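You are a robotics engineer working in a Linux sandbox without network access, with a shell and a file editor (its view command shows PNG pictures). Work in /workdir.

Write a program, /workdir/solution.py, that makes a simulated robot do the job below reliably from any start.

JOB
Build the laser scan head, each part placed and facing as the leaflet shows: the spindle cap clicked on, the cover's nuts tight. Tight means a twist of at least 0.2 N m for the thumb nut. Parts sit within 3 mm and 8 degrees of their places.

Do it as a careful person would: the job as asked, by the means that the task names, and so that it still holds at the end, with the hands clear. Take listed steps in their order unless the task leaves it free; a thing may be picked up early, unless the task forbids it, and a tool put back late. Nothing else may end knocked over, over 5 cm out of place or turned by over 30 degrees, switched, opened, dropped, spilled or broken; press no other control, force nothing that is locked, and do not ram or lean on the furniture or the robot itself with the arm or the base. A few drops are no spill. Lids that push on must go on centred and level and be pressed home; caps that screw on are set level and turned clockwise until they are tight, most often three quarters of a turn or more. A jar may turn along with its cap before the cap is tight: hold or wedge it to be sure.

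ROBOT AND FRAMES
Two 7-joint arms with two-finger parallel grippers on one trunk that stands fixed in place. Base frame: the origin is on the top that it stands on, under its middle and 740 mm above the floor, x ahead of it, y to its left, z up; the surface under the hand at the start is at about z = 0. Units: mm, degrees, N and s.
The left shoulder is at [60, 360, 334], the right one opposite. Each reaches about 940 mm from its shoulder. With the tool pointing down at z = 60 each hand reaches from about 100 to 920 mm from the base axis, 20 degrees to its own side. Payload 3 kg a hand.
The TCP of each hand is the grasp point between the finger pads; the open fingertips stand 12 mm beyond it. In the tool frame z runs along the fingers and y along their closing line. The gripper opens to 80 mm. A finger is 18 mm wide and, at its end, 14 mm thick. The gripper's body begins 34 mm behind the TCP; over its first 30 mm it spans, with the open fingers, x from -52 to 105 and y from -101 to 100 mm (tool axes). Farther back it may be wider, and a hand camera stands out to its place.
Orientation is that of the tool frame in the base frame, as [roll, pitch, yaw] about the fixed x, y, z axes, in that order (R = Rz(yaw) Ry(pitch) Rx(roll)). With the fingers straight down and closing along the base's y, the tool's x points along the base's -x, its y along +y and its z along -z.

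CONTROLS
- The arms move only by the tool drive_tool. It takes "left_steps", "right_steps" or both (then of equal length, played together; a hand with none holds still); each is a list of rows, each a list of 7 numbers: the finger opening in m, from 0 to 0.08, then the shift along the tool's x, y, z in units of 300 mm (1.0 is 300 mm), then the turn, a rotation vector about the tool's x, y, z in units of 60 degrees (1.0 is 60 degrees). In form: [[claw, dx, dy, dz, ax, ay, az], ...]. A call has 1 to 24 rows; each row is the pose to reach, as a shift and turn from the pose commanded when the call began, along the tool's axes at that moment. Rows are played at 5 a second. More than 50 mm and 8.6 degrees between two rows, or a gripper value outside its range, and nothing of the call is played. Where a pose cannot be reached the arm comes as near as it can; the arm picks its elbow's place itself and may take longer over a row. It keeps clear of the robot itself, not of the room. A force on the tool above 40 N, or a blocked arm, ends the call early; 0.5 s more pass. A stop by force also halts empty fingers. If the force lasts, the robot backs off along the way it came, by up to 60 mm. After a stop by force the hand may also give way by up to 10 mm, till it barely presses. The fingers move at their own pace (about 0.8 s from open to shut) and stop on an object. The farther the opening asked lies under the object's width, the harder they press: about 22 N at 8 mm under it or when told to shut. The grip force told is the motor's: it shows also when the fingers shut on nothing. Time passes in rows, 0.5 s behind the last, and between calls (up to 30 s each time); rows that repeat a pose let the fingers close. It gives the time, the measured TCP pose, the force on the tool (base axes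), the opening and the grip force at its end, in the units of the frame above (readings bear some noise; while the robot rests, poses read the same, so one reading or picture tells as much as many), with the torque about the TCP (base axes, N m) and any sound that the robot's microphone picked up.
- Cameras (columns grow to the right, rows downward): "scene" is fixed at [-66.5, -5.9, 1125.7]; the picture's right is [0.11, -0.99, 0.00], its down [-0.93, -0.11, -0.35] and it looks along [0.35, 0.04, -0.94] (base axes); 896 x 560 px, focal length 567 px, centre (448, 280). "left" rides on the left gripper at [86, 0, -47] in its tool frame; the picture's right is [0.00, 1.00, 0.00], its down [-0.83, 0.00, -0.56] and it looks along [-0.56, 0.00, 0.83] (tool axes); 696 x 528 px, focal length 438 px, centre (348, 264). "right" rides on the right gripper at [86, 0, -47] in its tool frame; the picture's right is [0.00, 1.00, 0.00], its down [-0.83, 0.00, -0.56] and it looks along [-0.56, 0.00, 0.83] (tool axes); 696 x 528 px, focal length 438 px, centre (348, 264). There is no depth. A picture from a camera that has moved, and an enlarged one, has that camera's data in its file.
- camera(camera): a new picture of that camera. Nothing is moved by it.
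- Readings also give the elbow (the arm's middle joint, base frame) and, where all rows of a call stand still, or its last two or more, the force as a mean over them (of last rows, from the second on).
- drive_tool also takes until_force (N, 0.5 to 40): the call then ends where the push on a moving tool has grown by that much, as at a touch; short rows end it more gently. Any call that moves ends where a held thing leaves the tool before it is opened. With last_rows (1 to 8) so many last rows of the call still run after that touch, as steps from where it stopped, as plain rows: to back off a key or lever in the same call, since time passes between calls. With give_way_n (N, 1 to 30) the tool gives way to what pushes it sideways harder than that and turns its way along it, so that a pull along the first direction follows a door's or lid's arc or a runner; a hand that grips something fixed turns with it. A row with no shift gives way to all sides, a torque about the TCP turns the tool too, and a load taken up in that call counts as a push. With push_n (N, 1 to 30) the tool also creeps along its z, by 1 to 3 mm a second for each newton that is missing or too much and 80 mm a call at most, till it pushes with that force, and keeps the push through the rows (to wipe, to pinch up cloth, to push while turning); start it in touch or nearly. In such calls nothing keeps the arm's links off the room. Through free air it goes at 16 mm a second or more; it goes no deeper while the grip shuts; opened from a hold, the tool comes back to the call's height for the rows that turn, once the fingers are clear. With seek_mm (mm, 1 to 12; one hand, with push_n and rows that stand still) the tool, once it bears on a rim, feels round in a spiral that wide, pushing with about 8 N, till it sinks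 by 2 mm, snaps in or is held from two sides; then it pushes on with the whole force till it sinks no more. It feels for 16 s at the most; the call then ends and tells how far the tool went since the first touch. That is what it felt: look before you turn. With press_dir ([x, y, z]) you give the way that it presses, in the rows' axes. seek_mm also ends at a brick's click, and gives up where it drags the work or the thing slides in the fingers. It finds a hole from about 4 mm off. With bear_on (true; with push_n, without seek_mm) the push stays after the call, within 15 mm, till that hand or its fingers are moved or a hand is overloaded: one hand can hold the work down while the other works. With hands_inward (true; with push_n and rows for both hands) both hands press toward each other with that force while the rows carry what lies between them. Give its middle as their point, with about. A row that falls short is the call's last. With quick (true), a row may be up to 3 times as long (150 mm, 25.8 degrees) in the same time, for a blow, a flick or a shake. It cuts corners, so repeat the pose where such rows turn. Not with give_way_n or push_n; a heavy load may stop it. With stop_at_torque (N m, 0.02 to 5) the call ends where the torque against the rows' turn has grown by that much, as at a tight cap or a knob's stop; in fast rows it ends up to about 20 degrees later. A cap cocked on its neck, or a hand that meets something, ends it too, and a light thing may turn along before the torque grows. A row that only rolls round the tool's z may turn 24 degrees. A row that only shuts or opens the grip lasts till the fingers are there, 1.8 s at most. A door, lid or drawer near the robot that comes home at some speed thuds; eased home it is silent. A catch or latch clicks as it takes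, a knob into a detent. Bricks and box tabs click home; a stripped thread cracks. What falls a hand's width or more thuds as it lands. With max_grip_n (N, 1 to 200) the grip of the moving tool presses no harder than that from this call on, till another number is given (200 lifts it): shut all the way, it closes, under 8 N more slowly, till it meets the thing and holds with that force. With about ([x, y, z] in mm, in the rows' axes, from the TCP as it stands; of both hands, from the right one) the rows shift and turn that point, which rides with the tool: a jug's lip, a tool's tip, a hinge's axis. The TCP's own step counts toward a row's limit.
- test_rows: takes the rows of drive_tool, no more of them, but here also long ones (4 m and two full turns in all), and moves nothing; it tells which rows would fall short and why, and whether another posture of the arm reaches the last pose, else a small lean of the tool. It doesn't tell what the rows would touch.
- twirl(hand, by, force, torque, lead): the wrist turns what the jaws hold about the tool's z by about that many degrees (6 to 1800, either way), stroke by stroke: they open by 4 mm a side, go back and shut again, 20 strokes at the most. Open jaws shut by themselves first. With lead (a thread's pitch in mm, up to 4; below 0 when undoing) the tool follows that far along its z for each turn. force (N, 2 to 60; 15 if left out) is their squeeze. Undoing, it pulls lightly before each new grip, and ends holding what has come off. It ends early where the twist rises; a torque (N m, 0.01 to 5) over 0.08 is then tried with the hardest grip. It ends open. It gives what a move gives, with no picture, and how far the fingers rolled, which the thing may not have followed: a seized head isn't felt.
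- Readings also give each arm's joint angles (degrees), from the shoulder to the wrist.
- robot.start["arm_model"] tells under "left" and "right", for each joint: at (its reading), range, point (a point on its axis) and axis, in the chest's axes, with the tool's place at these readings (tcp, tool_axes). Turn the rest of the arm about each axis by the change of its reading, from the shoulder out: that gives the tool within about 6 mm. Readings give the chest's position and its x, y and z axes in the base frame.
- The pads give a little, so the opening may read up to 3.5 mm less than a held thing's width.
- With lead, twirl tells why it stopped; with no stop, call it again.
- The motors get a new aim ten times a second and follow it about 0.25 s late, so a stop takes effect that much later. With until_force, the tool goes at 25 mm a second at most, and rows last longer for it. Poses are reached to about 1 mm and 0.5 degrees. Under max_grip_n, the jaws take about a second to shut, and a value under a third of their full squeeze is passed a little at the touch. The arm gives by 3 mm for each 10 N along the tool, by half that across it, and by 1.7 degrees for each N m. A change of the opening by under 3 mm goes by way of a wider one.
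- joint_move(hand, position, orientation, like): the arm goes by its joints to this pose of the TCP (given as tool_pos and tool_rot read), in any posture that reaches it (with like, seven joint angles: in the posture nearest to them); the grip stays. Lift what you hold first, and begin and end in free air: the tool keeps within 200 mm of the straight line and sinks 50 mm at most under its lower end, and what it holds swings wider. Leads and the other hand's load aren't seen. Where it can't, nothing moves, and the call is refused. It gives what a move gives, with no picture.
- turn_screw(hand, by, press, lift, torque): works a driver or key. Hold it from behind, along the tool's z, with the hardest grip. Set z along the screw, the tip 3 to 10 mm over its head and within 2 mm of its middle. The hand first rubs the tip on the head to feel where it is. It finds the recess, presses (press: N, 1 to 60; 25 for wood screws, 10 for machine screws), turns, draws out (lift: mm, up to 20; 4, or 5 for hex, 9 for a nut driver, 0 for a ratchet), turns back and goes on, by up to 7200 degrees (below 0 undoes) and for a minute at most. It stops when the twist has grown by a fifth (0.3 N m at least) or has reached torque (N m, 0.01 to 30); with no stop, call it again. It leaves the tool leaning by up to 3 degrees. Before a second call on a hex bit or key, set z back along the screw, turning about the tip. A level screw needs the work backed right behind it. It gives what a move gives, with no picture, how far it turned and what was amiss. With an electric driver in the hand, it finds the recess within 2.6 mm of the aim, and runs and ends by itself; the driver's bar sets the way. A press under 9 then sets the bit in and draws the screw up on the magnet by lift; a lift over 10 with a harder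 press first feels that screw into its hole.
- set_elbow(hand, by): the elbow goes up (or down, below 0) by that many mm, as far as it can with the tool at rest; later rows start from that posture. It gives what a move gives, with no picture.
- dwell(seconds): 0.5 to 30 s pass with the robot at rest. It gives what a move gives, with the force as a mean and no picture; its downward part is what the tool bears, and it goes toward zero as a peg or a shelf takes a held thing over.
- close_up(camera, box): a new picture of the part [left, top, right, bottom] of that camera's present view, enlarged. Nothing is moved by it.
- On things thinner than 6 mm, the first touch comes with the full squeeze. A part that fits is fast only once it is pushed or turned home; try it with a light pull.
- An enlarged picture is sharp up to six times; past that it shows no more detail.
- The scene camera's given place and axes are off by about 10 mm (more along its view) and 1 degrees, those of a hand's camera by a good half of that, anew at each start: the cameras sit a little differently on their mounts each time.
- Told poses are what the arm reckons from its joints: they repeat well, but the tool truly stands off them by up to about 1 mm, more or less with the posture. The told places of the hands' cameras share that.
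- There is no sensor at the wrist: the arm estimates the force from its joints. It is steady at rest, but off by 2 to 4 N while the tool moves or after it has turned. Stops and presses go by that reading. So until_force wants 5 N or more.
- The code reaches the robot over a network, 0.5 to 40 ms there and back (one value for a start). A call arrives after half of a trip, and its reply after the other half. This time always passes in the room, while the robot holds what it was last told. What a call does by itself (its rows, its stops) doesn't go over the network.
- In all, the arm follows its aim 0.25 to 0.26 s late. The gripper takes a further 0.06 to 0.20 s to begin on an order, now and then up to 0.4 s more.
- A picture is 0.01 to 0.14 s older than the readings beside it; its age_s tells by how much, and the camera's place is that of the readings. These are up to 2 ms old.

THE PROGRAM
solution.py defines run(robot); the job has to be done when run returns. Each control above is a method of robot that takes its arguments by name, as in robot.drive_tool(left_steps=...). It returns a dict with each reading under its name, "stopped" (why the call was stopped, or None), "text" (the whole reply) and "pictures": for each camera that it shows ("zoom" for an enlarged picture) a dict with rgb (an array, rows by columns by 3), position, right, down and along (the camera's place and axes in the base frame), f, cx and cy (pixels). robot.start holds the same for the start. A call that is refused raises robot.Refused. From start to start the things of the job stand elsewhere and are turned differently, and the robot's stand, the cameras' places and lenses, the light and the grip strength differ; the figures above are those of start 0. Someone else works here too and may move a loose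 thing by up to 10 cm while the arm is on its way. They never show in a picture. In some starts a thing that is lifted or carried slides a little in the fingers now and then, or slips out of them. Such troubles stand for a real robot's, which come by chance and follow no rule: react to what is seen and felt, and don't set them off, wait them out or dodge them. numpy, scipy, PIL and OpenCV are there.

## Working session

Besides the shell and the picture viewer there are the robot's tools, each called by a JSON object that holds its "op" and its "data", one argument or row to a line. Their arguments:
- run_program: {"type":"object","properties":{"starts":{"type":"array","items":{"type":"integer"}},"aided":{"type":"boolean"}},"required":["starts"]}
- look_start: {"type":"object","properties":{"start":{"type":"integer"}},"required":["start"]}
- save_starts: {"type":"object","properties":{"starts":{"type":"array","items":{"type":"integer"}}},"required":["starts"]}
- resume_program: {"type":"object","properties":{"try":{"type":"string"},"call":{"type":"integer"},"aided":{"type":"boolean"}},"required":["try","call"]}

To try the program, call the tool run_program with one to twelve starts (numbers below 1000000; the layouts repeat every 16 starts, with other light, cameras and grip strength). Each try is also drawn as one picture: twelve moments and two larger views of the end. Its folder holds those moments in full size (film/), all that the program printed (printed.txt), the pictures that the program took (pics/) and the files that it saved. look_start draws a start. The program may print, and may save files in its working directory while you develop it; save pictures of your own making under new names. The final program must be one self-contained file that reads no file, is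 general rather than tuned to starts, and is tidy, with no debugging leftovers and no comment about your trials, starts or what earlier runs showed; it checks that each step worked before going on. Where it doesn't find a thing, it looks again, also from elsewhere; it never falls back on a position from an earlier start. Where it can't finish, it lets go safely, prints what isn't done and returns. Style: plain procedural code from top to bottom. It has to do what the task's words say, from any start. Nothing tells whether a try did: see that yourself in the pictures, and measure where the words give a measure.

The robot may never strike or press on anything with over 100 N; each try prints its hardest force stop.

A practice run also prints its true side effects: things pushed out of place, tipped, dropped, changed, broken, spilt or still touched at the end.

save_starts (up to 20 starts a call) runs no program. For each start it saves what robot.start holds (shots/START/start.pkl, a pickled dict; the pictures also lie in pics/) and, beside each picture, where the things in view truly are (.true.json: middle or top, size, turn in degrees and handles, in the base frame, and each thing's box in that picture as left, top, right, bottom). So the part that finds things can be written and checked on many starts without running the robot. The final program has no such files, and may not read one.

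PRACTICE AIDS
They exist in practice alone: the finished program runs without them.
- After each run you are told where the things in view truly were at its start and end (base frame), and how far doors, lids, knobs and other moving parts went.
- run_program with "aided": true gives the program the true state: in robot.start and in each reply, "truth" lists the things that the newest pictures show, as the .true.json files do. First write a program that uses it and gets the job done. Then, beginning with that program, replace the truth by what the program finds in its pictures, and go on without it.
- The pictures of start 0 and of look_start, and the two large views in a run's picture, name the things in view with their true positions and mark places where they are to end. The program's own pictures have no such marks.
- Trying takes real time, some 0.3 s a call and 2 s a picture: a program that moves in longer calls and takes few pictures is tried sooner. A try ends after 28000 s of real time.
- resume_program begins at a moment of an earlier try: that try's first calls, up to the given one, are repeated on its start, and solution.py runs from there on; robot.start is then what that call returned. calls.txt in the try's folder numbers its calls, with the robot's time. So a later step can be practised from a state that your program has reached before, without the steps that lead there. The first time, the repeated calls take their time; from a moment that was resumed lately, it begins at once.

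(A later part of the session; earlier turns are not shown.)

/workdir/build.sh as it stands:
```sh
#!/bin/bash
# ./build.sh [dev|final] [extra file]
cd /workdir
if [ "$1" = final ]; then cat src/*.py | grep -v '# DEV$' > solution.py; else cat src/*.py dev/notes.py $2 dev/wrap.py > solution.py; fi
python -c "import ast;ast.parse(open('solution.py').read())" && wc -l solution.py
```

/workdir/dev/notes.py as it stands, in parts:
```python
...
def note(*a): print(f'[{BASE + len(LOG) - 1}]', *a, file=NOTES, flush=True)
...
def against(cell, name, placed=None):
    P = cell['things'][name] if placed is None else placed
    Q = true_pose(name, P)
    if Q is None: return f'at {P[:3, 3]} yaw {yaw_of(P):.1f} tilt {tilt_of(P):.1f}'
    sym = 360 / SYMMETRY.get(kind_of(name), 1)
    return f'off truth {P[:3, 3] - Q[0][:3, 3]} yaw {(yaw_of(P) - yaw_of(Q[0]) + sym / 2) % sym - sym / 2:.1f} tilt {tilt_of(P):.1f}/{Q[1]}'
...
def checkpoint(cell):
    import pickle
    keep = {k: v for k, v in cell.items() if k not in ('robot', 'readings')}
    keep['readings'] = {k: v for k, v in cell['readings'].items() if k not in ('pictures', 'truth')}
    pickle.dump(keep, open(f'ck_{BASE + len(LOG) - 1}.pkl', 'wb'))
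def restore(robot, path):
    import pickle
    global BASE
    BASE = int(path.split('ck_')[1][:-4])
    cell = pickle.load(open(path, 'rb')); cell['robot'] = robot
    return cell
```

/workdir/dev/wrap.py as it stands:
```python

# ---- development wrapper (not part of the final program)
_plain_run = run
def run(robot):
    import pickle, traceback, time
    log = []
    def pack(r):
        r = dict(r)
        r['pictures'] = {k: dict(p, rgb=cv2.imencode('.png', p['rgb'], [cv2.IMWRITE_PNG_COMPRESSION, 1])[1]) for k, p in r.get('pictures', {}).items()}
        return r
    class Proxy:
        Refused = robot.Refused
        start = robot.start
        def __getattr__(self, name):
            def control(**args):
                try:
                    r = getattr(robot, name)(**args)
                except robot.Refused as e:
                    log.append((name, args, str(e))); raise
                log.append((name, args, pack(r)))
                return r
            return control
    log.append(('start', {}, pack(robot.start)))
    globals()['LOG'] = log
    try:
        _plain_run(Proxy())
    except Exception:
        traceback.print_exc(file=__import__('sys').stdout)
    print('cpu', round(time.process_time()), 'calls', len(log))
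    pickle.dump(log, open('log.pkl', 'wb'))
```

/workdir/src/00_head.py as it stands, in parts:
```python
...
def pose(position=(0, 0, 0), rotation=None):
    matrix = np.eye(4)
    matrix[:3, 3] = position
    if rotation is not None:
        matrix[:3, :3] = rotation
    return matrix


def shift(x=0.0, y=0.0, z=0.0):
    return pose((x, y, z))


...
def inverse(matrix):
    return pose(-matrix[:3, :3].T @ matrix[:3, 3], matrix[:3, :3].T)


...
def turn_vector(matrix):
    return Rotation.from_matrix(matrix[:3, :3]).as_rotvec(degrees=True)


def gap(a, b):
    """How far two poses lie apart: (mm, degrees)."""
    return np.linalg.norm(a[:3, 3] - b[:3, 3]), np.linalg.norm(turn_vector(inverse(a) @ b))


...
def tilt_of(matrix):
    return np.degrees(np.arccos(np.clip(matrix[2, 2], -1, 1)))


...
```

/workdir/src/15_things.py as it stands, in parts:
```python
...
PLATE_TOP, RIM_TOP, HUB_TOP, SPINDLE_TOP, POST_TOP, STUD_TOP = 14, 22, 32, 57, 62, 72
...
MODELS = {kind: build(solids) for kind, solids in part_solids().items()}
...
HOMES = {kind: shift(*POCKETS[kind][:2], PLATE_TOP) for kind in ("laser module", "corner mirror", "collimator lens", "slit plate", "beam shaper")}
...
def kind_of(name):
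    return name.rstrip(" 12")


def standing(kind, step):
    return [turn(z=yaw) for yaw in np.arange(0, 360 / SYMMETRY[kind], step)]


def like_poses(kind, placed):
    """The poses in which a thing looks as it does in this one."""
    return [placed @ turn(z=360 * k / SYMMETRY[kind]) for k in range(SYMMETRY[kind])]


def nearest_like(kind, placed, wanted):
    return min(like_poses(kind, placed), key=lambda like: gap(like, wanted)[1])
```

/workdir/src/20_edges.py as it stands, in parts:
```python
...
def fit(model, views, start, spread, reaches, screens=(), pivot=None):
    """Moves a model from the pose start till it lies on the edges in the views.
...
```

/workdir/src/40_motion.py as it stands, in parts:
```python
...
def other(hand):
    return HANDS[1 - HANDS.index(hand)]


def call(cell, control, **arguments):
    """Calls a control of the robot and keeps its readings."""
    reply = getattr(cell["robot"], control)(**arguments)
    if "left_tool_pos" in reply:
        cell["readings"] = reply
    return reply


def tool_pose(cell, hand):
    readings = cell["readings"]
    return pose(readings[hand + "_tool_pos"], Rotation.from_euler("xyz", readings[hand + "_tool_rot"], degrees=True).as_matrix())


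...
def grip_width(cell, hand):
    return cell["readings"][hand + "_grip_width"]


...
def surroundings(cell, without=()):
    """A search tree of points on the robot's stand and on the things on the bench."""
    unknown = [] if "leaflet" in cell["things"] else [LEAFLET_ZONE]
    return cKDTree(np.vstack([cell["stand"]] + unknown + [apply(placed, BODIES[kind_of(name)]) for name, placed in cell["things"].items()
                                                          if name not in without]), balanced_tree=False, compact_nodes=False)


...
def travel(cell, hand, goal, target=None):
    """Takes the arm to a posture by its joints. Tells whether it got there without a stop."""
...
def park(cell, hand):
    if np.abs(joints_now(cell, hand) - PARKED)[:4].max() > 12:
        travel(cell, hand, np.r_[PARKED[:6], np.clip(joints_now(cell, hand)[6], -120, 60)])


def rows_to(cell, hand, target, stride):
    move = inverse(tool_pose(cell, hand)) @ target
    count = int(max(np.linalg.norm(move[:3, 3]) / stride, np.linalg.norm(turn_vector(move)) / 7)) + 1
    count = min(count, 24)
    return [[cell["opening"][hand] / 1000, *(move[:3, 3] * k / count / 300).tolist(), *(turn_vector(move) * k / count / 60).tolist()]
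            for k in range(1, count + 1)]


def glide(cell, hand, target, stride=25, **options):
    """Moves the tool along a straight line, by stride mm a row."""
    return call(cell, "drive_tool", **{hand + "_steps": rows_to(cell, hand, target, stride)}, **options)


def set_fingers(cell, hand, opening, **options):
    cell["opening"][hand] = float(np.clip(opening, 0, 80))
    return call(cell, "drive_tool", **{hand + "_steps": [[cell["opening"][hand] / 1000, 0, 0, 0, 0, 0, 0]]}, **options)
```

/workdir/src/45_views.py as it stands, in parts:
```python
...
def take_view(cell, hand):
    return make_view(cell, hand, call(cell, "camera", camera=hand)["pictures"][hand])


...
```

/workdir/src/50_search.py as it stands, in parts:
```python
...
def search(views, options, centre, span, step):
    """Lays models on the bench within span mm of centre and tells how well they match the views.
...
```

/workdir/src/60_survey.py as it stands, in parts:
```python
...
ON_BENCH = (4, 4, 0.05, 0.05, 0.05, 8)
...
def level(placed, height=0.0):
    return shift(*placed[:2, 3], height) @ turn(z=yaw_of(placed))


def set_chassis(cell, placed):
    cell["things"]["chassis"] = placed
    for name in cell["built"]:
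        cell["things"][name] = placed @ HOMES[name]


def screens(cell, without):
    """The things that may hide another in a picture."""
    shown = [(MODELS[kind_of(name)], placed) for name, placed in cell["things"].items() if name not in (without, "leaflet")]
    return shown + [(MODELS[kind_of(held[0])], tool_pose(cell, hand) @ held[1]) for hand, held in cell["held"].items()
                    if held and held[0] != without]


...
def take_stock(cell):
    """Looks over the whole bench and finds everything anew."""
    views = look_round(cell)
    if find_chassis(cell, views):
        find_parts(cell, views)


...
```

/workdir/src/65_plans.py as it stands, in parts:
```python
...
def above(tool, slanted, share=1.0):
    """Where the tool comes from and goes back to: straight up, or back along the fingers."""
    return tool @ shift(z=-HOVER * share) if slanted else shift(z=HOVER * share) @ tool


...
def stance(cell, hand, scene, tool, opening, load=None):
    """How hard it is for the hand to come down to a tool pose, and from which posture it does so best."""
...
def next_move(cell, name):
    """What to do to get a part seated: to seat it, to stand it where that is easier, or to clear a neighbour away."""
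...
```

```bash
cd /workdir && cat > src/70_handling.py <<'E'

# ---------------------------------------------------------------- picking parts up and seating them

IN_HAND = (3, 0.4, 2.5, 0.7, 5, 1.2)
CLOSING_IN = (3, 2, 1.5, 1, 0.7, 0.5)


def can_glide(cell, hand, target):
    return "short" not in call(cell, "test_rows", **{hand + "_steps": rows_to(cell, hand, target, 30)})["text"]


def find_again(cell, view, name, expected):
    """Looks for a standing part round the pose where it was last seen. Returns its pose or None."""
    kind = kind_of(name)
    (score, placed), = search([view], [(MODELS[kind], standing(kind, 200 / MODELS[kind]["radius"]))], (*expected[:2, 3], 15), 20, 1.2)
    if placed is None:
        return None
    placed, quality = fit(MODELS[kind], [view], placed, ON_BENCH, CLOSING_IN, screens(cell, name))
    note("find again", name, round(score), round(quality, 2), against(cell, name, placed))  # DEV
    return nearest_like(kind, level(placed), expected) if score > 250 and quality > 0.35 else None


def pick(cell, plan):
    """Takes a part off the bench as planned. Tells whether the hand has it."""
    name, hand, grip, width, things = plan["name"], plan["hand"], plan["grip"], plan["width"], cell["things"]
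    planned = things[name] @ grip
    park(cell, other(hand))
    set_fingers(cell, hand, width + OPEN_BY)
    if not (travel(cell, hand, plan["posture"], above(planned, True)) and can_glide(cell, hand, planned)):
        note("REFUSED pick", cell["readings"]["stopped"])  # DEV
        cell["refused"].append((hand, planned))
        return False
    for share in (0.4, 0):
        placed = find_again(cell, take_view(cell, hand), name, things[name])
        if placed is None:
            del things[name]
        else:
            things[name] = placed
        if placed is None or max(gap(placed @ grip, planned)) > 8:
            glide(cell, hand, above(planned, True))
            return False
        stopped = glide(cell, hand, above(placed @ grip, True, share), 15, **({} if share else {"until_force": 12}))["stopped"]
    note("at grip", stopped, "tool off", np.array(gap(tool_pose(cell, hand), placed @ grip)))  # DEV
    if stopped:
        glide(cell, hand, above(planned, True))
        return False
    set_fingers(cell, hand, 0)
    tool = tool_pose(cell, hand)
    cell["held"][hand] = (name, inverse(tool) @ things.pop(name))
    note("shut", grip_width(cell, hand), "of", width, cell["readings"][hand + "_gripper_force"])  # DEV
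    glide(cell, hand, above(tool, True))
    note("lifted", grip_width(cell, hand), cell["readings"][hand + "_wrist_force"], cell["readings"]["stopped"])  # DEV
    return abs(grip_width(cell, hand) - width + 1) < 3.5


def follow_chassis(cell, view):
    """Measures the chassis anew in a close view. Tells whether it was found."""
    known = cell["things"]["chassis"]
    placed, quality = fit(MODELS["chassis"], [view], level(known, known[2, 3]), (2, 2, 0.7, 0.1, 0.1, 0.7), CLOSING_IN, screens(cell, "chassis"))
    note("chassis", round(quality, 2), (inverse(known) @ placed)[:3, 3], turn_vector(inverse(known) @ placed))  # DEV
    if quality > 0.5:
        set_chassis(cell, placed)
    return quality > 0.5


def measure_hold(cell, view):
    """Measures how the part sits in the fingers. Tells whether it was found there."""
    name, hold = cell["held"][view["hand"]]
    placed, quality = fit(MODELS[kind_of(name)], [view], view["tool"] @ hold, IN_HAND, CLOSING_IN + (0.4,), pivot=view["tool"])
    change = inverse(view["tool"]) @ placed @ inverse(hold)  # DEV
    note("hold", round(quality, 2), change[:3, 3], turn_vector(change), against(cell, name, placed))  # DEV
    if quality > 0.35:
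        cell["held"][view["hand"]] = (name, inverse(view["tool"]) @ placed)
    return quality > 0.35


def carry(cell, hand, goals):
    """Carries the held part to above the easiest of these poses. Returns that pose or None."""
    name, hold = cell["held"][hand]
    scene, opening = surroundings(cell), grip_width(cell, hand) + LOOSEN_BY
    stances = [(*stance(cell, hand, scene, goal @ inverse(hold), opening), goal) for goal in goals]
    for cost, posture, goal in sorted(stances, key=lambda r: r[0])[:3]:
        if np.isfinite(cost):
            if travel(cell, hand, posture, above(goal @ inverse(hold), False)) and can_glide(cell, hand, goal @ inverse(hold)):
                return goal
            note("REFUSED carry", cell["readings"]["stopped"])  # DEV
            cell["refused"].append((hand, goal @ inverse(hold)))
    return None


def let_go(cell, hand, placed):
    name, _ = cell["held"][hand]
    set_fingers(cell, hand, grip_width(cell, hand) + LOOSEN_BY + 1)
    cell["held"][hand], cell["things"][name] = None, placed
    glide(cell, hand, above(tool_pose(cell, hand), False))


def stand_aside(cell, hand, goal):
    """Stands the held part on the bench."""
    goal = carry(cell, hand, [goal])
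    if goal is None:
        return False
    measure_hold(cell, take_view(cell, hand))
    tool = goal @ inverse(cell["held"][hand][1])
    glide(cell, hand, shift(z=8) @ tool)
    reply = glide(cell, hand, shift(z=-1) @ tool, 4, until_force=8)
    note("stood", reply["stopped"], tool_pose(cell, hand)[:3, 3] - tool[:3, 3], reply[hand + "_wrist_force"])  # DEV
    let_go(cell, hand, goal)
    return True


def seat(cell, hand):
    """Carries the held part to its place on the chassis and sets it in."""
    name, things = cell["held"][hand][0], cell["things"]
    kind = kind_of(name)
    goal = carry(cell, hand, like_poses(kind, things["chassis"] @ HOMES[name]))
    if goal is None:
        return False
    home = inverse(things["chassis"]) @ goal

    def tool_at(height):
        return shift(z=height) @ things["chassis"] @ home @ inverse(cell["held"][hand][1])

    entry = {"polygon mirror": SPINDLE_TOP, "spindle cap": SPINDLE_TOP, "clear cover": STUD_TOP, "thumb nut": STUD_TOP}.get(kind, RIM_TOP) - home[2, 3]
    for height in (entry + 8, entry + 3):
        view = take_view(cell, hand)
        measure_hold(cell, view)
        follow_chassis(cell, view)
        glide(cell, hand, tool_at(height))
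        note("above", tool_pose(cell, hand)[:3, 3] - tool_at(height)[:3, 3], np.array(gap(tool_pose(cell, hand), tool_at(height))), cell["readings"][hand + "_wrist_force"])  # DEV
    reply = glide(cell, hand, tool_at(-1), 3, until_force=10)
    note("down", reply["stopped"], tool_pose(cell, hand)[:3, 3] - tool_at(0)[:3, 3], reply[hand + "_wrist_force"], reply.get("sound"))  # DEV
    if kind in ("spindle cap", "thumb nut"):
        checkpoint(cell)  # DEV
        note(list(reply), reply["text"])  # DEV
        return False
    let_go(cell, hand, things["chassis"] @ home)
    cell["built"].append(name)
    view = take_view(cell, hand)
    follow_chassis(cell, view)
    placed, quality = fit(MODELS[kind], [view], things[name], (1.5, 1.5, 2, 2, 2, 3), CLOSING_IN, screens(cell, name))
    note("seated", round(quality, 2), (inverse(things[name]) @ placed)[:3, 3], turn_vector(inverse(things[name]) @ placed), against(cell, name))  # DEV
    return True


def install(cell, name):
    for _ in range(5):
        checkpoint(cell)  # DEV
        if name not in cell["things"]:
            take_stock(cell)
            continue
        plan = next_move(cell, name)
        note("PLAN", name, plan and (plan["name"], plan["hand"], round(plan["cost"], 1), plan["width"], round(tilt_of(plan["grip"])), plan["posture"].round(), "aside" in plan))  # DEV
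        if plan and pick(cell, plan):
            if "aside" not in plan:
                return seat(cell, plan["hand"])
            stand_aside(cell, plan["hand"], plan["goal"])
    return False
E
./build.sh dev
```

```text
1420 solution.py
```

{"op": "run_program", "data": {
  "starts": [7],
  "aided": true
}}

```text
start 7: the program ran to its end; ended at 270 s after 214 calls; force stops 0; side effects: head cap is still touched; picture: runs/013_start7/film.png
truly, at the start (base frame, mm): scan head chassis middle [240.0, -13.0, 36.0], turned 8.0 degrees; laser module middle [381.0, 242.0, 21.0], turned 118.0 degrees; collimator lens middle [439.0, 260.0, 21.0], turned -36.0 degrees; slit plate middle [280.0, 256.0, 21.0], turned -13.0 degrees; beam shaper middle [461.0, -38.0, 18.0], turned -56.0 degrees; corner mirror middle [183.0, 254.0, 20.0], turned 59.0 degrees; scan lens middle [426.0, 35.0, 18.0], turned -14.0 degrees; sloped mirror middle [453.0, 118.0, 18.0], turned -172.0 degrees; beam sensor middle [391.0, 140.0, 16.0], turned 62.0 degrees; polygon mirror middle [491.0, -113.0, 7.0], turned -161.0 degrees; clear cover middle [291.0, -389.0, 12.0], turned -51.0 degrees; spindle cap middle [286.0, 142.0, 8.0], turned -164.0 degrees; thumb nut middle [493.0, -375.0, 9.0], turned -116.0 degrees; thumb nut middle [269.0, -189.0, 9.0], turned -125.0 degrees; leaflet middle [671.0, -14.0, 133.0], turned -90.0 degrees
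truly, at the end (base frame, mm): scan head chassis middle [240.0, -13.0, 36.0], turned 8.0 degrees; laser module middle [151.0, 25.0, 35.0], turned 8.0 degrees; collimator lens middle [202.0, 32.0, 35.0], turned 8.0 degrees; slit plate middle [239.0, 38.0, 35.0], turned 8.0 degrees; beam shaper middle [277.0, 43.0, 32.0], turned 8.0 degrees; corner mirror middle [323.0, 50.0, 34.0], turned 8.0 degrees; scan lens middle [426.0, 35.0, 18.0], turned -14.0 degrees; sloped mirror middle [453.0, 118.0, 18.0], turned -172.0 degrees; beam sensor middle [391.0, 140.0, 16.0], turned 62.0 degrees; polygon mirror middle [325.0, -37.0, 39.0], turned -172.0 degrees; clear cover middle [291.0, -389.0, 12.0], turned -51.0 degrees; spindle cap middle [325.0, -37.0, 54.0], turned 159.0 degrees; thumb nut middle [269.0, -189.0, 9.0], turned -125.0 degrees; leaflet middle [671.0, -14.0, 133.0], turned -90.0 degrees
Not done: spindle cap
cpu 55 calls 215
```

```bash
cd /workdir && cut -c1-260 runs/013_start7/notes.txt | grep -v sighting
```

```text
[44] mount left [-2.61  1.51  2.5   0.07  0.   -0.2   0.2   4.86  0.09  0.03  0.    1.04] worst 0.41
[57] mount right [ 7.52 -4.   -3.57  0.45 -0.29  0.01  0.53 -1.02 -0.17  0.01  0.   -0.02] worst 0.33
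[57] laser module 2373 off truth [ 0.44 -0.33  0.  ] yaw 0.5 tilt 0.0/0
[57] sloped mirror 2314 off truth [ 0.08 -0.03  0.  ] yaw -0.1 tilt 0.0/0
[57] scan lens 2097 off truth [-0.76 -0.11  0.  ] yaw 0.2 tilt 0.0/0
[57] beam shaper 1663 off truth [-0.3  -0.37  0.  ] yaw -0.1 tilt 0.0/0
[57] polygon mirror 1644 off truth [ 0.18 -0.53  0.  ] yaw 0.0 tilt 0.0/0
[57] corner mirror 1279 off truth [-0.74 -0.63  0.  ] yaw -0.9 tilt 0.0/0
[57] collimator lens 1252 off truth [-0.78  0.11  0.  ] yaw -0.9 tilt 0.0/0
[57] thumb nut 1 1060 off truth [-0.08  0.06  0.  ] yaw 1.0 tilt 0.0/0
[57] slit plate 1058 off truth [ 0.32 -0.39  0.  ] yaw -1.0 tilt 0.0/0
[57] spindle cap 1000 off truth [ 0.05 -0.57  0.  ] yaw -10.0 tilt 0.0/0
[57] beam sensor 992 off truth [-0.29 -0.5   0.  ] yaw -1.0 tilt 0.0/0
[57] thumb nut 2 986 off truth [-0.14 -0.69  0.  ] yaw -8.3 tilt 0.0/0
[57] PLAN laser module ('laser module', 'right', np.float64(2.4), 26, 180, array([ 91.,  44., -34.,  95.,  30.,  51., 106.]), False)
[61] find again laser module 2906 0.88 off truth [ 0.64 -1.37 -0.01] yaw 0.4 tilt 0.0/0
[63] find again laser module 2867 0.68 off truth [ 0.67 -1.74 -0.04] yaw 0.4 tilt 0.0/0
[64] at grip None tool off [0.56 0.11]
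[65] shut 25.7 of 26 45.1
[66] lifted 25.7 [-0.4, 1.3, -4.1] None
[69] hold 0.88 [0.2  0.41 0.29] [-0.18 -0.    0.26] off truth [-0.21 -0.64  0.21] yaw -0.2 tilt 0.3/0
[69] chassis 0.84 [ 0.28 -0.07  0.  ] [ 0.01 -0.05 -0.02]
[70] above [ 0.18 -0.09 -0.82] [0.84 0.17] [-0.8, -3.3, -0.6]
[71] hold 0.87 [ 0.62  0.2  -0.36] [-0.03  0.19 -0.22] off truth [-0.13 -0.77  0.47] yaw 0.4 tilt 0.1/0
[71] chassis 0.8 [0.13 0.04 0.32] [-0.11 -0.04  0.03]
[72] above [-0.04 -0.69  0.58] [0.9  0.25] [-0.3, -2.0, -1.9]
[73] down None [-0.24  0.31 -0.22] [-0.6, -0.4, 2.9] None
[76] chassis 0.82 [-0.12 -0.07 -0.83] [ 0.06  0.08 -0.07]
[76] seated 0.82 [-0.15  0.71  0.1 ] [ 0.47  0.02 -0.14] off truth [ 0.08 -0.49 -0.56] yaw 0.2 tilt 0.0/0
[76] PLAN corner mirror ('corner mirror', 'right', np.float64(3.1), 26, 165, array([ 55.,  30.,  20., 115.,   8.,  33., -82.]), True)
[80] find again corner mirror 1441 0.89 off truth [-0.35 -0.19  0.01] yaw -0.3 tilt 0.0/0
[82] find again corner mirror 1346 0.8 off truth [-0.09 -0.88  0.01] yaw -0.2 tilt 0.0/0
[83] at grip None tool off [0.54 0.45]
[84] shut 25.1 of 26 44.4
[85] lifted 25.1 [0.1, -0.4, -1.0] None
[88] hold 0.67 [ 0.05 -0.19  0.13] [0.23 1.19 0.06] off truth [ 0.23 -1.38  0.33] yaw 0.2 tilt 1.3/0
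[90] stood None [-0.22  0.19  0.26] [1.1, 0.9, 1.1]
[92] PLAN corner mirror ('corner mirror', 'right', np.float64(1.0), 26, 180, array([69., 64.,  0., 49.,  0., 67., 69.]), False)
[96] find again corner mirror 1187 0.74 off truth [-0.8  -0.88 -0.  ] yaw 0.7 tilt 0.0/0
[98] find again corner mirror 1395 0.82 off truth [ 0.3  -0.38  0.03] yaw 0.3 tilt 0.0/0
[99] at grip None tool off [1.49 0.45]
[100] shut 25.2 of 26 44.8
[101] lifted 25.2 [0.1, -0.4, -1.3] None
[104] hold 0.88 [ 1.17 -0.61 -0.05] [ 0.13 -0.06 -0.44] off truth [-0.66 -0.42 -0.26] yaw -0.2 tilt 0.3/0
[104] chassis 0.8 [-0.4  -0.34  0.25] [0.07 0.05 0.07]
[105] above [-0.3   0.8  -0.65] [1.07 0.19] [-0.7, 1.4, 0.8]
[106] hold 0.83 [ 0.12 -0.12 -0.33] [-0.1  -0.34 -0.09] off truth [-0.19 -0.32  0.36] yaw 0.3 tilt 0.3/0
[106] chassis 0.82 [0.12 0.16 0.49] [ 0.04 -0.01 -0.02]
[107] above [0.69 0.05 0.24] [0.73 0.31] [0.9, 0.9, -1.1]
[108] down None [0.19 0.05 0.14] [-3.6, -0.9, 2.2] None
[111] chassis 0.81 [ 0.04 -0.01 -0.52] [-0.03  0.06  0.  ]
[111] seated 0.64 [0.37 0.17 0.96] [-0.01 -1.83 -0.2 ] off truth [-0.73 -0.98 -0.38] yaw 0.2 tilt 0.1/0
[111] PLAN collimator lens ('collimator lens', 'right', np.float64(0.6), 32, 180, array([ 59.,  46.,   0.,  82.,   0.,  52., -84.]), False)
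[115] find again collimator lens 1398 0.95 off truth [-0.12 -0.73 -0.  ] yaw 0.2 tilt 0.0/0
[117] find again collimator lens 1729 0.95 off truth [ 0.13 -0.52  0.01] yaw 0.0 tilt 0.0/0
[118] at grip None tool off [0.71 0.37]
[119] shut 31.1 of 32 44.8
[120] lifted 31.1 [-0.8, -1.0, -0.7] None
[123] hold 0.85 [-0.07 -0.05  0.64] [-0.09 -0.91 -0.17] off truth [ 0.11 -0.2  -0.14] yaw 0.3 tilt 0.9/0
[123] chassis 0.85 [ 0.17  0.29 -0.02] [-0.05 -0.05 -0.03]
[124] above [-0.44  0.52  0.05] [0.68 0.36] [-1.0, -1.9, 0.4]
[125] hold 0.82 [-0.21  0.37 -0.01] [-0.09  1.49 -0.38] off truth [ 0.65 -0.85 -0.23] yaw 0.7 tilt 1.2/1
[125] chassis 0.8 [-0.2  -0.01  0.24] [-0.07  0.    0.08]
[126] above [-0.04  0.46 -0.12] [0.48 0.2 ] [-0.5, -0.9, 0.8]
[127] down None [ 0.56 -0.24 -0.12] [1.0, -0.8, -0.5] None
[130] chassis 0.83 [ 0.35  0.22 -0.05] [ 0.06 -0.   -0.05]
[130] seated 0.85 [ 0.95 -0.34  0.45] [ 0.05 -0.69 -0.09] off truth [-0.23  0.1  -0.12] yaw 0.2 tilt 0.0/0
[130] PLAN slit plate ('slit plate', 'right', np.float64(0.5), 32, 180, array([ 70.,  34.,   0., 103.,   0.,  43.,  84.]), False)
[134] find again slit plate 1124 0.94 off truth [ 0.3  -0.83  0.01] yaw -0.5 tilt 0.0/0
[136] find again slit plate 935 0.93 off truth [ 0.88 -0.85  0.04] yaw -0.4 tilt 0.0/0
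[137] at grip None tool off [0.61 0.13]
[138] shut 31.5 of 32 45.1
[139] lifted 31.5 [-0.3, 0.0, -2.4] None
[142] hold 0.73 [ 0.4   0.22 -0.06] [-0.26  0.22 -0.16] off truth [-0.37 -0.2  -0.14] yaw 0.2 tilt 0.3/0
[142] chassis 0.8 [-0.36 -0.43 -0.02] [ 0.07 -0.01  0.07]
[143] above [ 0.17  0.45 -0.64] [0.81 0.41] [-0.6, -0.7, 0.3]
[144] hold 0.66 [ 0.2  -0.28 -0.35] [-0.04 -0.16 -0.31] off truth [ 0.06 -0.74  0.6 ] yaw -0.0 tilt 0.2/0
[144] chassis 0.82 [-0.03  0.02  0.86] [-0.1  -0.07  0.01]
[145] above [-0.28 -0.24  0.53] [0.65 0.23] [-0.8, 0.7, -0.3]
[146] down None [ 0.02  0.06 -0.27] [-1.2, -0.9, 0.0] None
[149] chassis 0.81 [ 0.1   0.22 -0.78] [ 0.12  0.09 -0.02]
[149] seated 0.91 [-0.01  0.2   1.08] [-0.33 -0.62 -0.57] off truth [ 0.07 -0.7  -0.  ] yaw 0.3 tilt 0.1/0
[149] PLAN beam shaper ('beam shaper', 'left', np.float64(4.1), 32, 165, array([ 47.,  31.,  -2., 106.,  -2.,  58.,  -9.]), False)
[156] find again beam shaper 1414 0.91 off truth [-0.99 -1.14  0.01] yaw 0.0 tilt 0.0/0
[158] find again beam shaper 1793 0.91 off truth [-0.34 -0.78  0.04] yaw 0.3 tilt 0.0/0
[159] at grip None tool off [1.01 0.47]
[160] shut 31.4 of 32 44.9
[161] lifted 31.4 [1.8, 1.3, -0.8] None
[164] hold 0.76 [ 0.22 -0.26 -0.57] [0.02 0.28 0.1 ] off truth [-0.51  0.51  0.5 ] yaw 0.1 tilt 0.2/0
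[164] chassis 0.89 [0.11 0.56 0.19] [0.13 0.05 0.01]
[165] above [ 0.02 -0.53  0.07] [0.54 0.25] [0.3, 0.6, 2.5]
[166] hold 0.75 [ 0.57 -0.02  0.13] [ 0.04 -0.16  0.02] off truth [-0.8  -0.4   0.32] yaw 0.1 tilt 0.0/0
[166] chassis 0.85 [-0.34 -0.19  0.23] [-0.3  -0.13  0.01]
[167] above [ 0.09  0.19 -0.29] [0.35 0.36] [0.5, 1.9, 0.4]
[168] down stopped in row 4 (left hand): the force on the tool changed by as much as was asked; the commanded pose now lies on the row's line, as far along as the tool got [-0.01  0.39  0.41] [0.6, -0.8, 0.4] None
[171] chassis 0.9 [ 0.03 -0.06 -0.1 ] [ 0.16  0.14 -0.01]
[171] seated 0.96 [0.24 0.31 0.17] [-0.08  0.19  0.01] off truth [-0.56 -0.93  0.23] yaw 0.3 tilt 0.1/0
[171] PLAN polygon mirror ('polygon mirror', 'left', np.float64(0.5), 46.8, 180, array([ 48.,  33.,  -0., 107.,  -0.,  40., -23.]), False)
[175] find again polygon mirror 1259 0.85 off truth [ 0.07 -0.88  0.03] yaw 0.4 tilt 0.0/0
[177] find again polygon mirror 1269 0.86 off truth [-0.3  -1.02  0.06] yaw 0.1 tilt 0.0/0
[178] at grip None tool off [0.63 0.69]
[179] shut 46.0 of 46.8 44.6
[180] lifted 46.0 [0.9, -1.6, -2.1] None
[183] hold 0.84 [ 0.31  0.16 -0.52] [ 0.14  0.2  -0.36] off truth [-0.04  0.6   0.82] yaw -0.3 tilt 0.4/0
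[183] chassis 0.89 [-0.35 -0.01  0.4 ] [ 0.02 -0.01 -0.06]
[184] above [ 0.26  0.15 -0.75] [0.81 0.25] [0.4, 1.0, 1.0]
[185] hold 0.89 [-0.23  0.18  0.07] [ 0.    0.04 -0.12] off truth [-0.39 -0.08  0.65] yaw 0.2 tilt 0.2/0
[185] chassis 0.84 [ 0.13  0.15 -0.14] [0.02 0.1  0.03]
[186] above [ 0.37 -0.25  0.96] [1.06 0.17] [1.2, -1.1, 1.2]
[187] down None [ 0.37 -0.15  0.26] [-2.9, 1.4, 1.7] None
[190] chassis 0.9 [-0.21  0.05 -0.11] [ 0.07 -0.01  0.01]
[190] seated 0.95 [ 0.27 -0.29  0.27] [-0.76 -0.2  -0.39] off truth [-0.88  0.21  0.06] yaw 0.3 tilt 0.2/0
[190] PLAN spindle cap ('spindle cap', 'right', np.float64(2.9), 20, 180, array([  66.,   21.,   -0.,  127.,    0.,   31., -188.]), False)
[197] find again spindle cap 957 0.89 off truth [-0.03 -0.63  0.  ] yaw -0.7 tilt 0.0/0
[198] PLAN spindle cap ('spindle cap', 'right', np.float64(2.8), 20, 180, array([ 66.,  21.,   0., 127.,   0.,  31., -17.]), False)
[202] find again spindle cap 868 0.86 off truth [-0.08 -1.2   0.  ] yaw -3.4 tilt 0.0/0
[204] find again spindle cap 609 0.85 off truth [ 0.03 -0.8   0.  ] yaw 7.3 tilt 0.0/0
[205] at grip None tool off [0.81 0.25]
[206] shut 18.6 of 20 44.6
[207] lifted 18.6 [-0.2, 0.9, -2.3] None
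[210] hold 0.66 [-0.56 -0.19  0.16] [ 0.25 -0.55 -0.03] off truth [-0.02 -0.53 -0.27] yaw 6.9 tilt 0.6/0
[210] chassis 0.85 [ 0.1  -1.14 -0.57] [-0.26 -0.09  0.03]
[211] above [-0.49 -0.08 -0.23] [0.54 0.22] [-0.3, -2.5, -1.3]
[212] hold 0.66 [ 0.45 -0.13 -0.16] [ 0.09  0.4  -0.01] off truth [-0.31 -0.27 -0.3 ] yaw 6.7 tilt 0.4/1
[212] chassis 0.83 [ 0.3  -0.51  0.07] [ 0.01 -0.06 -0.13]
[213] above [-0.    0.27  0.88] [0.92 0.27] [-0.1, 1.8, -1.4]
[214] down stopped in row 6 (right hand): the force on the tool changed by as much as was asked; the commanded pose now lies on the row's line, as far along as the tool got [-0.    0.67 -0.02] [0.9, -2.1, -1.1] None
[214] ['stopped', 'text', 't', 'left_tool_pos', 'left_tool_rot', 'left_wrist_force', 'left_moment', 'left_grip_width', 'left_gripper_force', 'left_joint angles', 'left_elbow', 'right_tool_pos', 'right_tool_rot', 'right_wrist_force', 'right_moment', 'right_grip
left_tool_pos: [361.2, 359.9, 564.5]
left_tool_rot: [-180.0, 0.2, 154.1]
left_wrist_force: [-0.5, 1.7, -1.3]
left_moment: [-0.3, 0.12, -0.2]
left_grip_width: 55.0
left_gripper_force: 0.2
left_joint angles: [0.6, -42.2, -0.4, 122.2, -0.2, 99.8, -25.6]
left_elbow: [-91.1, 362.0, 624.0]
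right_tool_pos: [324.9, -36.9, 61.0]
right_tool_rot: [179.7, -0.1, -126.7]
right_wrist_force: [0.9, -2.1, -1.1]
right_moment: [0.4, 0.17, 0.1]
right_grip_width: 18.6
right_gripper_force: 45.2
right_joint angles: [49.0, 14.0, 1.4, 151.9, -0.2, 14.2, -2.7]
right_elbow: [161.0, -241.1, 621.0]
right joints allow a turn about the tool's z of: [170.0, -250.0]
chest position: [-0.1, -0.1, 333.9]
chest axes: [[1.0, 0.0, 0.0], [0.0, 1.0, 0.0], [0.0, 0.0, 1.0]]
heard: snap
stopped in row 6 (right hand): the force on the tool changed by as much as was asked; the commanded pose now lies on the row's line, as far along as the tool got
```

View /workdir/runs/013_start7/film.png

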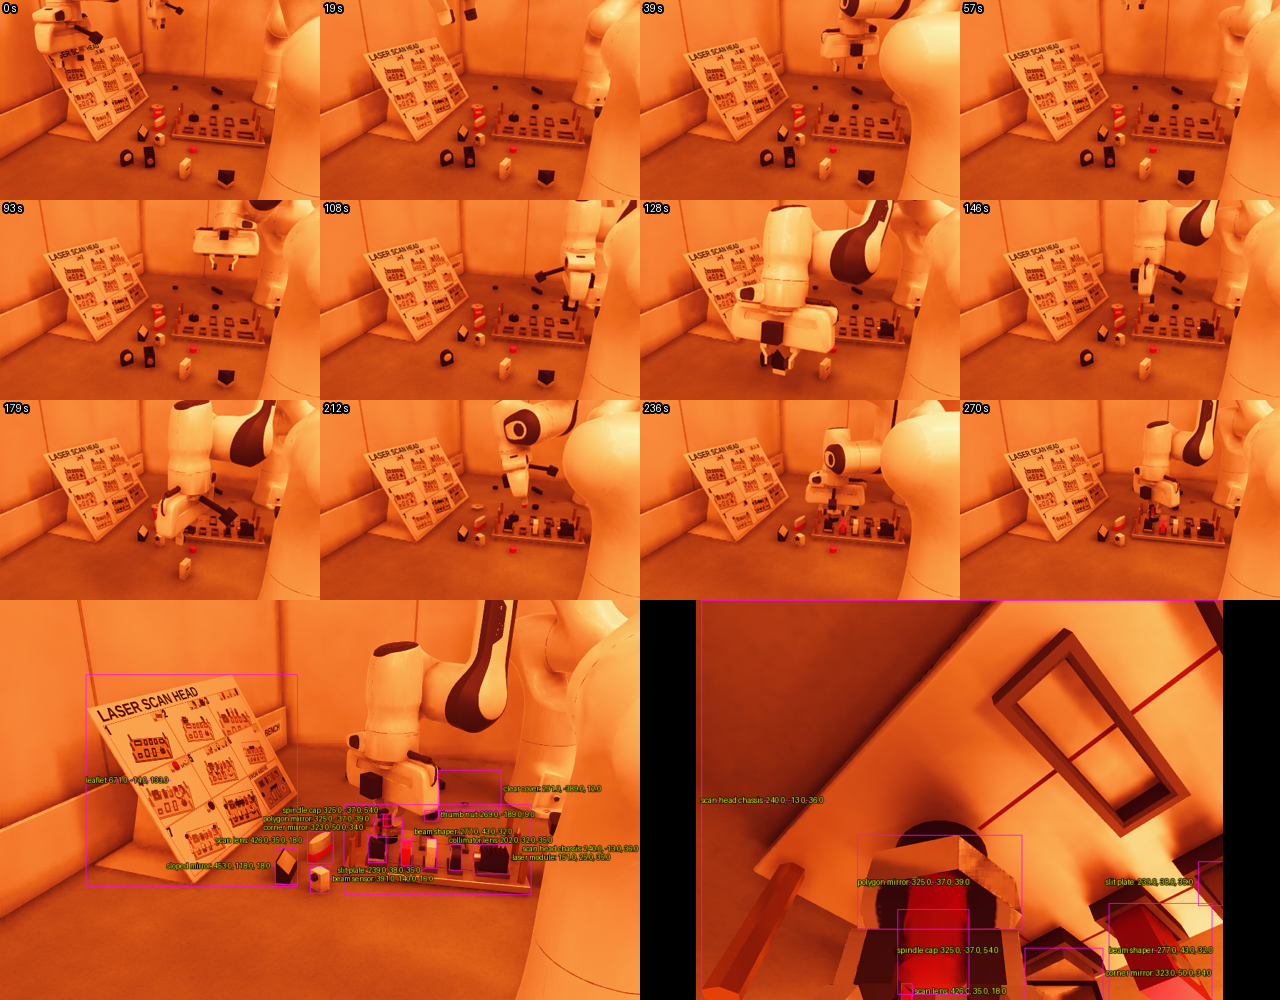

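```bash
cd /workdir
python - <<'E'
p='src/70_handling.py'; s=open(p).read()
s=s.replace('''    return nearest_like(kind, level(placed), expected) if''','''    if kind in ("spindle cap", "thumb nut"):
        placed = pose(placed[:3, 3], expected[:3, :3])
    return nearest_like(kind, level(placed), expected) if''')
s=s.replace('if kind in ("spindle cap", "thumb nut"):\n        checkpoint','if kind in ("thumb nut"):\n        checkpoint').replace('''        note(list(reply), reply["text"])  # DEV\n''','').replace('reply.get("sound")','reply.get("heard")')
open(p,'w').write(s)
E
cat > dev/x1.py <<'E'

def run(robot):
    cell=restore(robot,'/workdir/runs/013_start7/ck_214.pkl')
    note(robot.start.get('heard'), list(robot.start))
    let_go(cell,'right',cell['things']['chassis']@HOMES['spindle cap']); cell['built'].append('spindle cap')
    for name in HOMES:
        if name not in cell['built'] and not install(cell,name):
            print('Not done',name); break
E
./build.sh dev dev/x1.py
```

```text
1429 solution.py
```

{"op": "resume_program", "data": {
  "try": "runs/013_start7",
  "call": 214,
  "aided": true
}}

```text
start 7: the program ran to its end; ended at 376 s after 99 calls; force stops 0; side effects: head nut is still touched; picture: runs/014_start7/film.png
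truly, at the start (base frame, mm): scan head chassis middle [240.0, -13.0, 36.0], turned 8.0 degrees; laser module middle [381.0, 242.0, 21.0], turned 118.0 degrees; collimator lens middle [439.0, 260.0, 21.0], turned -36.0 degrees; slit plate middle [280.0, 256.0, 21.0], turned -13.0 degrees; beam shaper middle [461.0, -38.0, 18.0], turned -56.0 degrees; corner mirror middle [183.0, 254.0, 20.0], turned 59.0 degrees; scan lens middle [426.0, 35.0, 18.0], turned -14.0 degrees; sloped mirror middle [453.0, 118.0, 18.0], turned -172.0 degrees; beam sensor middle [391.0, 140.0, 16.0], turned 62.0 degrees; polygon mirror middle [491.0, -113.0, 7.0], turned -161.0 degrees; clear cover middle [291.0, -389.0, 12.0], turned -51.0 degrees; spindle cap middle [286.0, 142.0, 8.0], turned -164.0 degrees; thumb nut middle [493.0, -375.0, 9.0], turned -116.0 degrees; thumb nut middle [269.0, -189.0, 9.0], turned -125.0 degrees; leaflet middle [671.0, -14.0, 133.0], turned -90.0 degrees
truly, at the end (base frame, mm): scan head chassis middle [221.0, -14.0, 36.0], turned 9.0 degrees; laser module middle [132.0, 22.0, 35.0], turned 9.0 degrees; collimator lens middle [182.0, 29.0, 35.0], turned 9.0 degrees; slit plate middle [220.0, 36.0, 35.0], turned 9.0 degrees; beam shaper middle [257.0, 42.0, 32.0], turned 9.0 degrees; corner mirror middle [302.0, 49.0, 34.0], turned 9.0 degrees; scan lens middle [239.0, -48.0, 32.0], turned 9.0 degrees; sloped mirror middle [186.0, -56.0, 32.0], turned 9.0 degrees; beam sensor middle [140.0, -78.0, 30.0], turned 9.0 degrees; polygon mirror middle [307.0, -37.0, 39.0], turned -171.0 degrees; clear cover middle [238.0, -14.0, 78.0], turned 10.0 degrees; spindle cap middle [306.0, -37.0, 54.0], turned 160.0 degrees; thumb nut middle [364.0, 8.0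, 87.0], turned -22.0 degrees; thumb nut middle [269.0, -189.0, 9.0], turned -125.0 degrees; leaflet middle [671.0, -14.0, 133.0], turned -90.0 degrees
Not done thumb nut 1
cpu 8 calls 100
```

```bash
cd /workdir && cut -c1-230 runs/014_start7/notes.txt; python - <<'E'
import pickle
log=pickle.load(open('/workdir/runs/014_start7/log.pkl','rb'))
last=None
for k,(n,a,r) in enumerate(log):
    if isinstance(r,str): print(k+214,n,r); continue
    for t in r.get('truth') or []:
        if 'chassis' in t['name'] and t['centre']!=last: last=t['centre']; print(k+214,n,t['centre'],t['yaw'])
    if r.get('heard') or r.get('stopped'): print(k+214,n,r.get('heard'),r.get('stopped'))
E
```

```text
[214] snap ['stopped', 'text', 't', 'left_tool_pos', 'left_tool_rot', 'left_wrist_force', 'left_moment', 'left_grip_width', 'left_gripper_force', 'left_joint angles', 'left_elbow', 'right_tool_pos', 'right_tool_rot', 'right_wrist_
[216] PLAN beam sensor ('beam sensor', 'left', np.float64(1.7), 22, 180, array([ 34.,   1.,  -0., 157.,  -0.,  23., -85.]), False)
[223] find again beam sensor 1042 0.91 off truth [-1.15 -0.85  0.01] yaw -0.3 tilt 0.0/0
[225] find again beam sensor 1159 0.91 off truth [-1.2  -1.21  0.03] yaw -0.2 tilt 0.0/0
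[226] at grip None tool off [0.57 0.12]
[227] shut 21.2 of 22 44.6
[228] lifted 21.2 [1.6, -2.3, -1.2] None
[231] hold 0.79 [ 0.05 -0.48  0.31] [ 0.34  0.76 -0.16] off truth [-0.69  0.33 -0.7 ] yaw 0.3 tilt 0.8/0
[231] chassis 0.87 [-0.07  2.15  0.4 ] [ 0.12 -0.15  0.1 ]
[232] above [ 0.16 -0.63  0.52] [0.83 0.4 ] [0.1, -2.9, -0.1]
[233] hold 0.82 [-0.01  0.2  -0.22] [0.05 0.09 0.08] off truth [-0.78  0.33 -0.19] yaw 0.3 tilt 0.5/1
[233] chassis 0.88 [-0.27  0.12  0.08] [ 0.04  0.07 -0.07]
[234] above [-0.31  0.21 -0.61] [0.72 0.31] [-0.1, -3.3, -0.2]
[235] down None [ 0.59 -0.09 -0.11] [-1.2, 0.7, 1.3] None
[238] chassis 0.87 [ 0.21 -0.09 -0.06] [-0.03 -0.09  0.03]
[238] seated 0.83 [-0.23  0.26  0.29] [-0.01  0.44 -0.43] off truth [-0.26  0.33  0.05] yaw 0.3 tilt 0.2/0
[238] PLAN sloped mirror ('sloped mirror', 'left', np.float64(0.6), 50, 180, array([ 31.,   9.,  -0., 145.,  -0.,  26.,  39.]), False)
[242] find again sloped mirror 1750 0.97 off truth [-0.34 -0.5   0.  ] yaw 0.4 tilt 0.0/0
[244] find again sloped mirror 1883 0.95 off truth [ 0.04 -0.48  0.11] yaw 0.5 tilt 0.0/0
[245] at grip None tool off [1.22 0.11]
[246] shut 49.6 of 50 44.9
[247] lifted 49.6 [-1.0, -2.1, -2.0] None
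[250] hold 0.92 [ 1.12  0.92 -0.6 ] [-0.18 -0.19 -0.37] off truth [0.38 0.26 0.59] yaw 0.7 tilt 0.4/0
[250] chassis 0.88 [-0.02 -0.2  -0.06] [0.01 0.14 0.04]
[251] above [0.41 0.2  0.37] [0.59 0.2 ] [2.0, -1.4, -0.6]
[252] hold 0.93 [-0.29  0.03  0.01] [0.07 0.1  0.16] off truth [-0.43  0.22  0.58] yaw 0.2 tilt 0.2/0
[252] chassis 0.9 [-0.08  0.01  0.52] [ 0.12  0.02 -0.05]
[253] above [-0.07  0.17  0.2 ] [0.28 0.11] [0.2, -3.5, -2.0]
[254] down stopped in row 5 (left hand): the force on the tool changed by as much as was asked; the commanded pose now lies on the row's line, as far along as the tool got [ 0.13 -0.03  0.1 ] [-0.6, 0.2, 3.0] None
[257] chassis 0.83 [ 0.05  0.08 -0.56] [-0.09 -0.08  0.03]
[257] seated 0.93 [0.18 0.13 0.53] [ 0.   -0.52 -0.16] off truth [0.41 0.13 0.13] yaw 0.3 tilt 0.1/0
[257] PLAN scan lens ('scan lens', 'left', np.float64(3.5), 56, 180, array([ 42.,  12.,  -0., 140.,  -0.,  28.,  28.]), False)
[261] find again scan lens 2288 0.89 off truth [-0.22  0.3   0.02] yaw 0.2 tilt 0.0/0
[263] find again scan lens 2438 0.92 off truth [-0.07 -0.05  0.08] yaw 0.3 tilt 0.0/0
[264] at grip None tool off [1.05 0.34]
[265] shut 55.5 of 56 44.9
[266] lifted 55.5 [-0.3, 0.7, -3.4] None
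[269] hold 0.7 [ 0.97  0.47 -0.7 ] [-0.3  -0.03 -0.03] off truth [-0.45 -0.04  0.9 ] yaw 0.1 tilt 0.7/1
[269] chassis 0.86 [-0.24 -0.15 -0.3 ] [-0.09  0.06 -0.02]
[270] above [ 0.05 -0.73 -0.62] [0.96 0.44] [-0.9, 0.1, -1.3]
[271] hold 0.84 [-0.08  0.19 -0.21] [0.22 0.05 0.15] off truth [-0.19 -0.06  0.5 ] yaw 0.4 tilt 0.5/1
[271] chassis 0.92 [ 0.29 -0.19  0.67] [ 0.03 -0.07  0.03]
[272] above [-0.18  0.04  0.22] [0.29 0.1 ] [-0.4, 0.7, -0.2]
[273] down None [ 0.22 -0.36  0.12] [-1.2, 0.5, -0.6] None
[276] chassis 0.86 [ 0.06 -0.56 -0.47] [-0.11  0.1  -0.04]
[276] seated 0.93 [ 0.08 -0.47  0.38] [-0.13 -0.12 -0.08] off truth [-0.91  0.05  0.16] yaw 0.2 tilt 0.1/0
[276] PLAN clear cover ('clear cover', 'left', np.float64(0.5), 14.6, 180, array([73., 61., -0., 56., -0., 63., 22.]), False)
[280] find again clear cover 1672 0.77 off truth [-0.28 -0.15 -0.01] yaw 0.3 tilt 0.0/0
[282] find again clear cover 1425 0.75 off truth [ 0.76 -2.4   0.01] yaw 0.3 tilt 0.1/0
[283] at grip None tool off [0.49 0.22]
[284] shut 15.8 of 14.6 45.1
[285] lifted 16.3 [3.7, 5.3, -8.7] None
[288] hold 0.49 [-0.61  0.21  0.53] [0.35 1.56 0.41] off truth [-0.98  0.17 59.87] yaw -0.4 tilt 1.8/24
[288] chassis 0.8 [ 0.35  0.41 -0.35] [ 0.04 -0.05  0.03]
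[289] above [ 7.1  -0.58  3.73] [8.04 0.44] [23.2, 5.4, 8.3]
[290] hold 0.68 [1.02 0.03 1.63] [ -0.43 -11.46   0.31] off truth [ 2.16  0.52 33.43] yaw -0.4 tilt 11.2/13
[290] chassis 0.79 [-3.46  0.39 -0.4 ] [ 0.18 -0.05  0.23]
[291] above [-1.64  1.02 -3.41] [3.92 1.41] [14.5, 4.0, -2.4]
[292] down stopped in row 4 (left hand): the force on the tool changed by as much as was asked; the commanded pose now lies on the row's line, as far along as the tool got [-0.34  0.72  2.89] [-0.5, -0.6, -2.2] None
[295] chassis 0.34 [0.46 1.15 0.41] [-0.19  0.04  1.02]
[295] seated 0.47 [1.57 0.65 4.32] [ 0.17 -0.96  0.9 ] off truth [-0.19  0.13 19.37] yaw -0.5 tilt 0.1/7
[295] PLAN thumb nut 1 ('thumb nut 1', 'right', np.float64(1.5), 26.6, 180, array([ -2.,   7.,  -0., 150.,   0.,  23.,  41.]), False)
[301] find again thumb nut 1 1003 0.68 off truth [-0.44 -0.02  0.01] yaw -11.3 tilt 0.0/0
[303] find again thumb nut 1 1048 0.63 off truth [-0.41  0.12  0.02] yaw -8.7 tilt 0.0/0
[304] at grip None tool off [0.48 0.36]
[305] shut 24.4 of 26.6 44.8
[306] lifted 24.4 [1.7, 0.0, -0.4] None
[309] hold 0.74 [0.05 0.19 2.96] [-0.02 -0.24  0.28] off truth [-0.04 -0.26 -0.36] yaw -4.9 tilt 0.3/0
[309] chassis 0.16 [ 1.91 -0.09  0.2 ] [-0.13  0.06  0.7 ]
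[310] above [ 0.6  -0.42 -0.08] [0.74 0.06] [1.0, -0.9, 0.8]
[311] hold 0.69 [ 0.29  0.13 -0.17] [-0.03  0.04  0.34] off truth [-0.33 -0.5   0.61] yaw -4.8 tilt 0.2/0
[311] chassis 0.18 [0.62 0.62 0.56] [-0.11  0.05  0.47]
[312] above [0.1  0.26 3.49] [3.5  0.39] [-0.4, -2.0, 10.5]
[313] down stopped in row 4 (right hand): the force on the tool changed by as much as was asked; the commanded pose now lies on the row's line, as far along as the tool got [ 0.5   0.76 12.39] [0.2, -0.4, 4.6] None
214 start [240.0, -13.0, 36.0] 8.0
214 start snap stopped in row 6 (right hand): the force on the tool changed by as much as was asked; the commanded pose now lies on the row's line, as far along as the tool got
254 drive_tool None stopped in row 5 (left hand): the force on the tool changed by as much as was asked; the commanded pose now lies on the row's line, as far along as the tool got
289 drive_tool [237.0, -13.0, 36.0] 8.0
291 drive_tool [221.0, -14.0, 36.0] 9.0
292 drive_tool None stopped in row 4 (left hand): the force on the tool changed by as much as was asked; the commanded pose now lies on the row's line, as far along as the tool got
313 drive_tool None stopped in row 4 (right hand): the force on the tool changed by as much as was asked; the commanded pose now lies on the row's line, as far along as the tool got
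```

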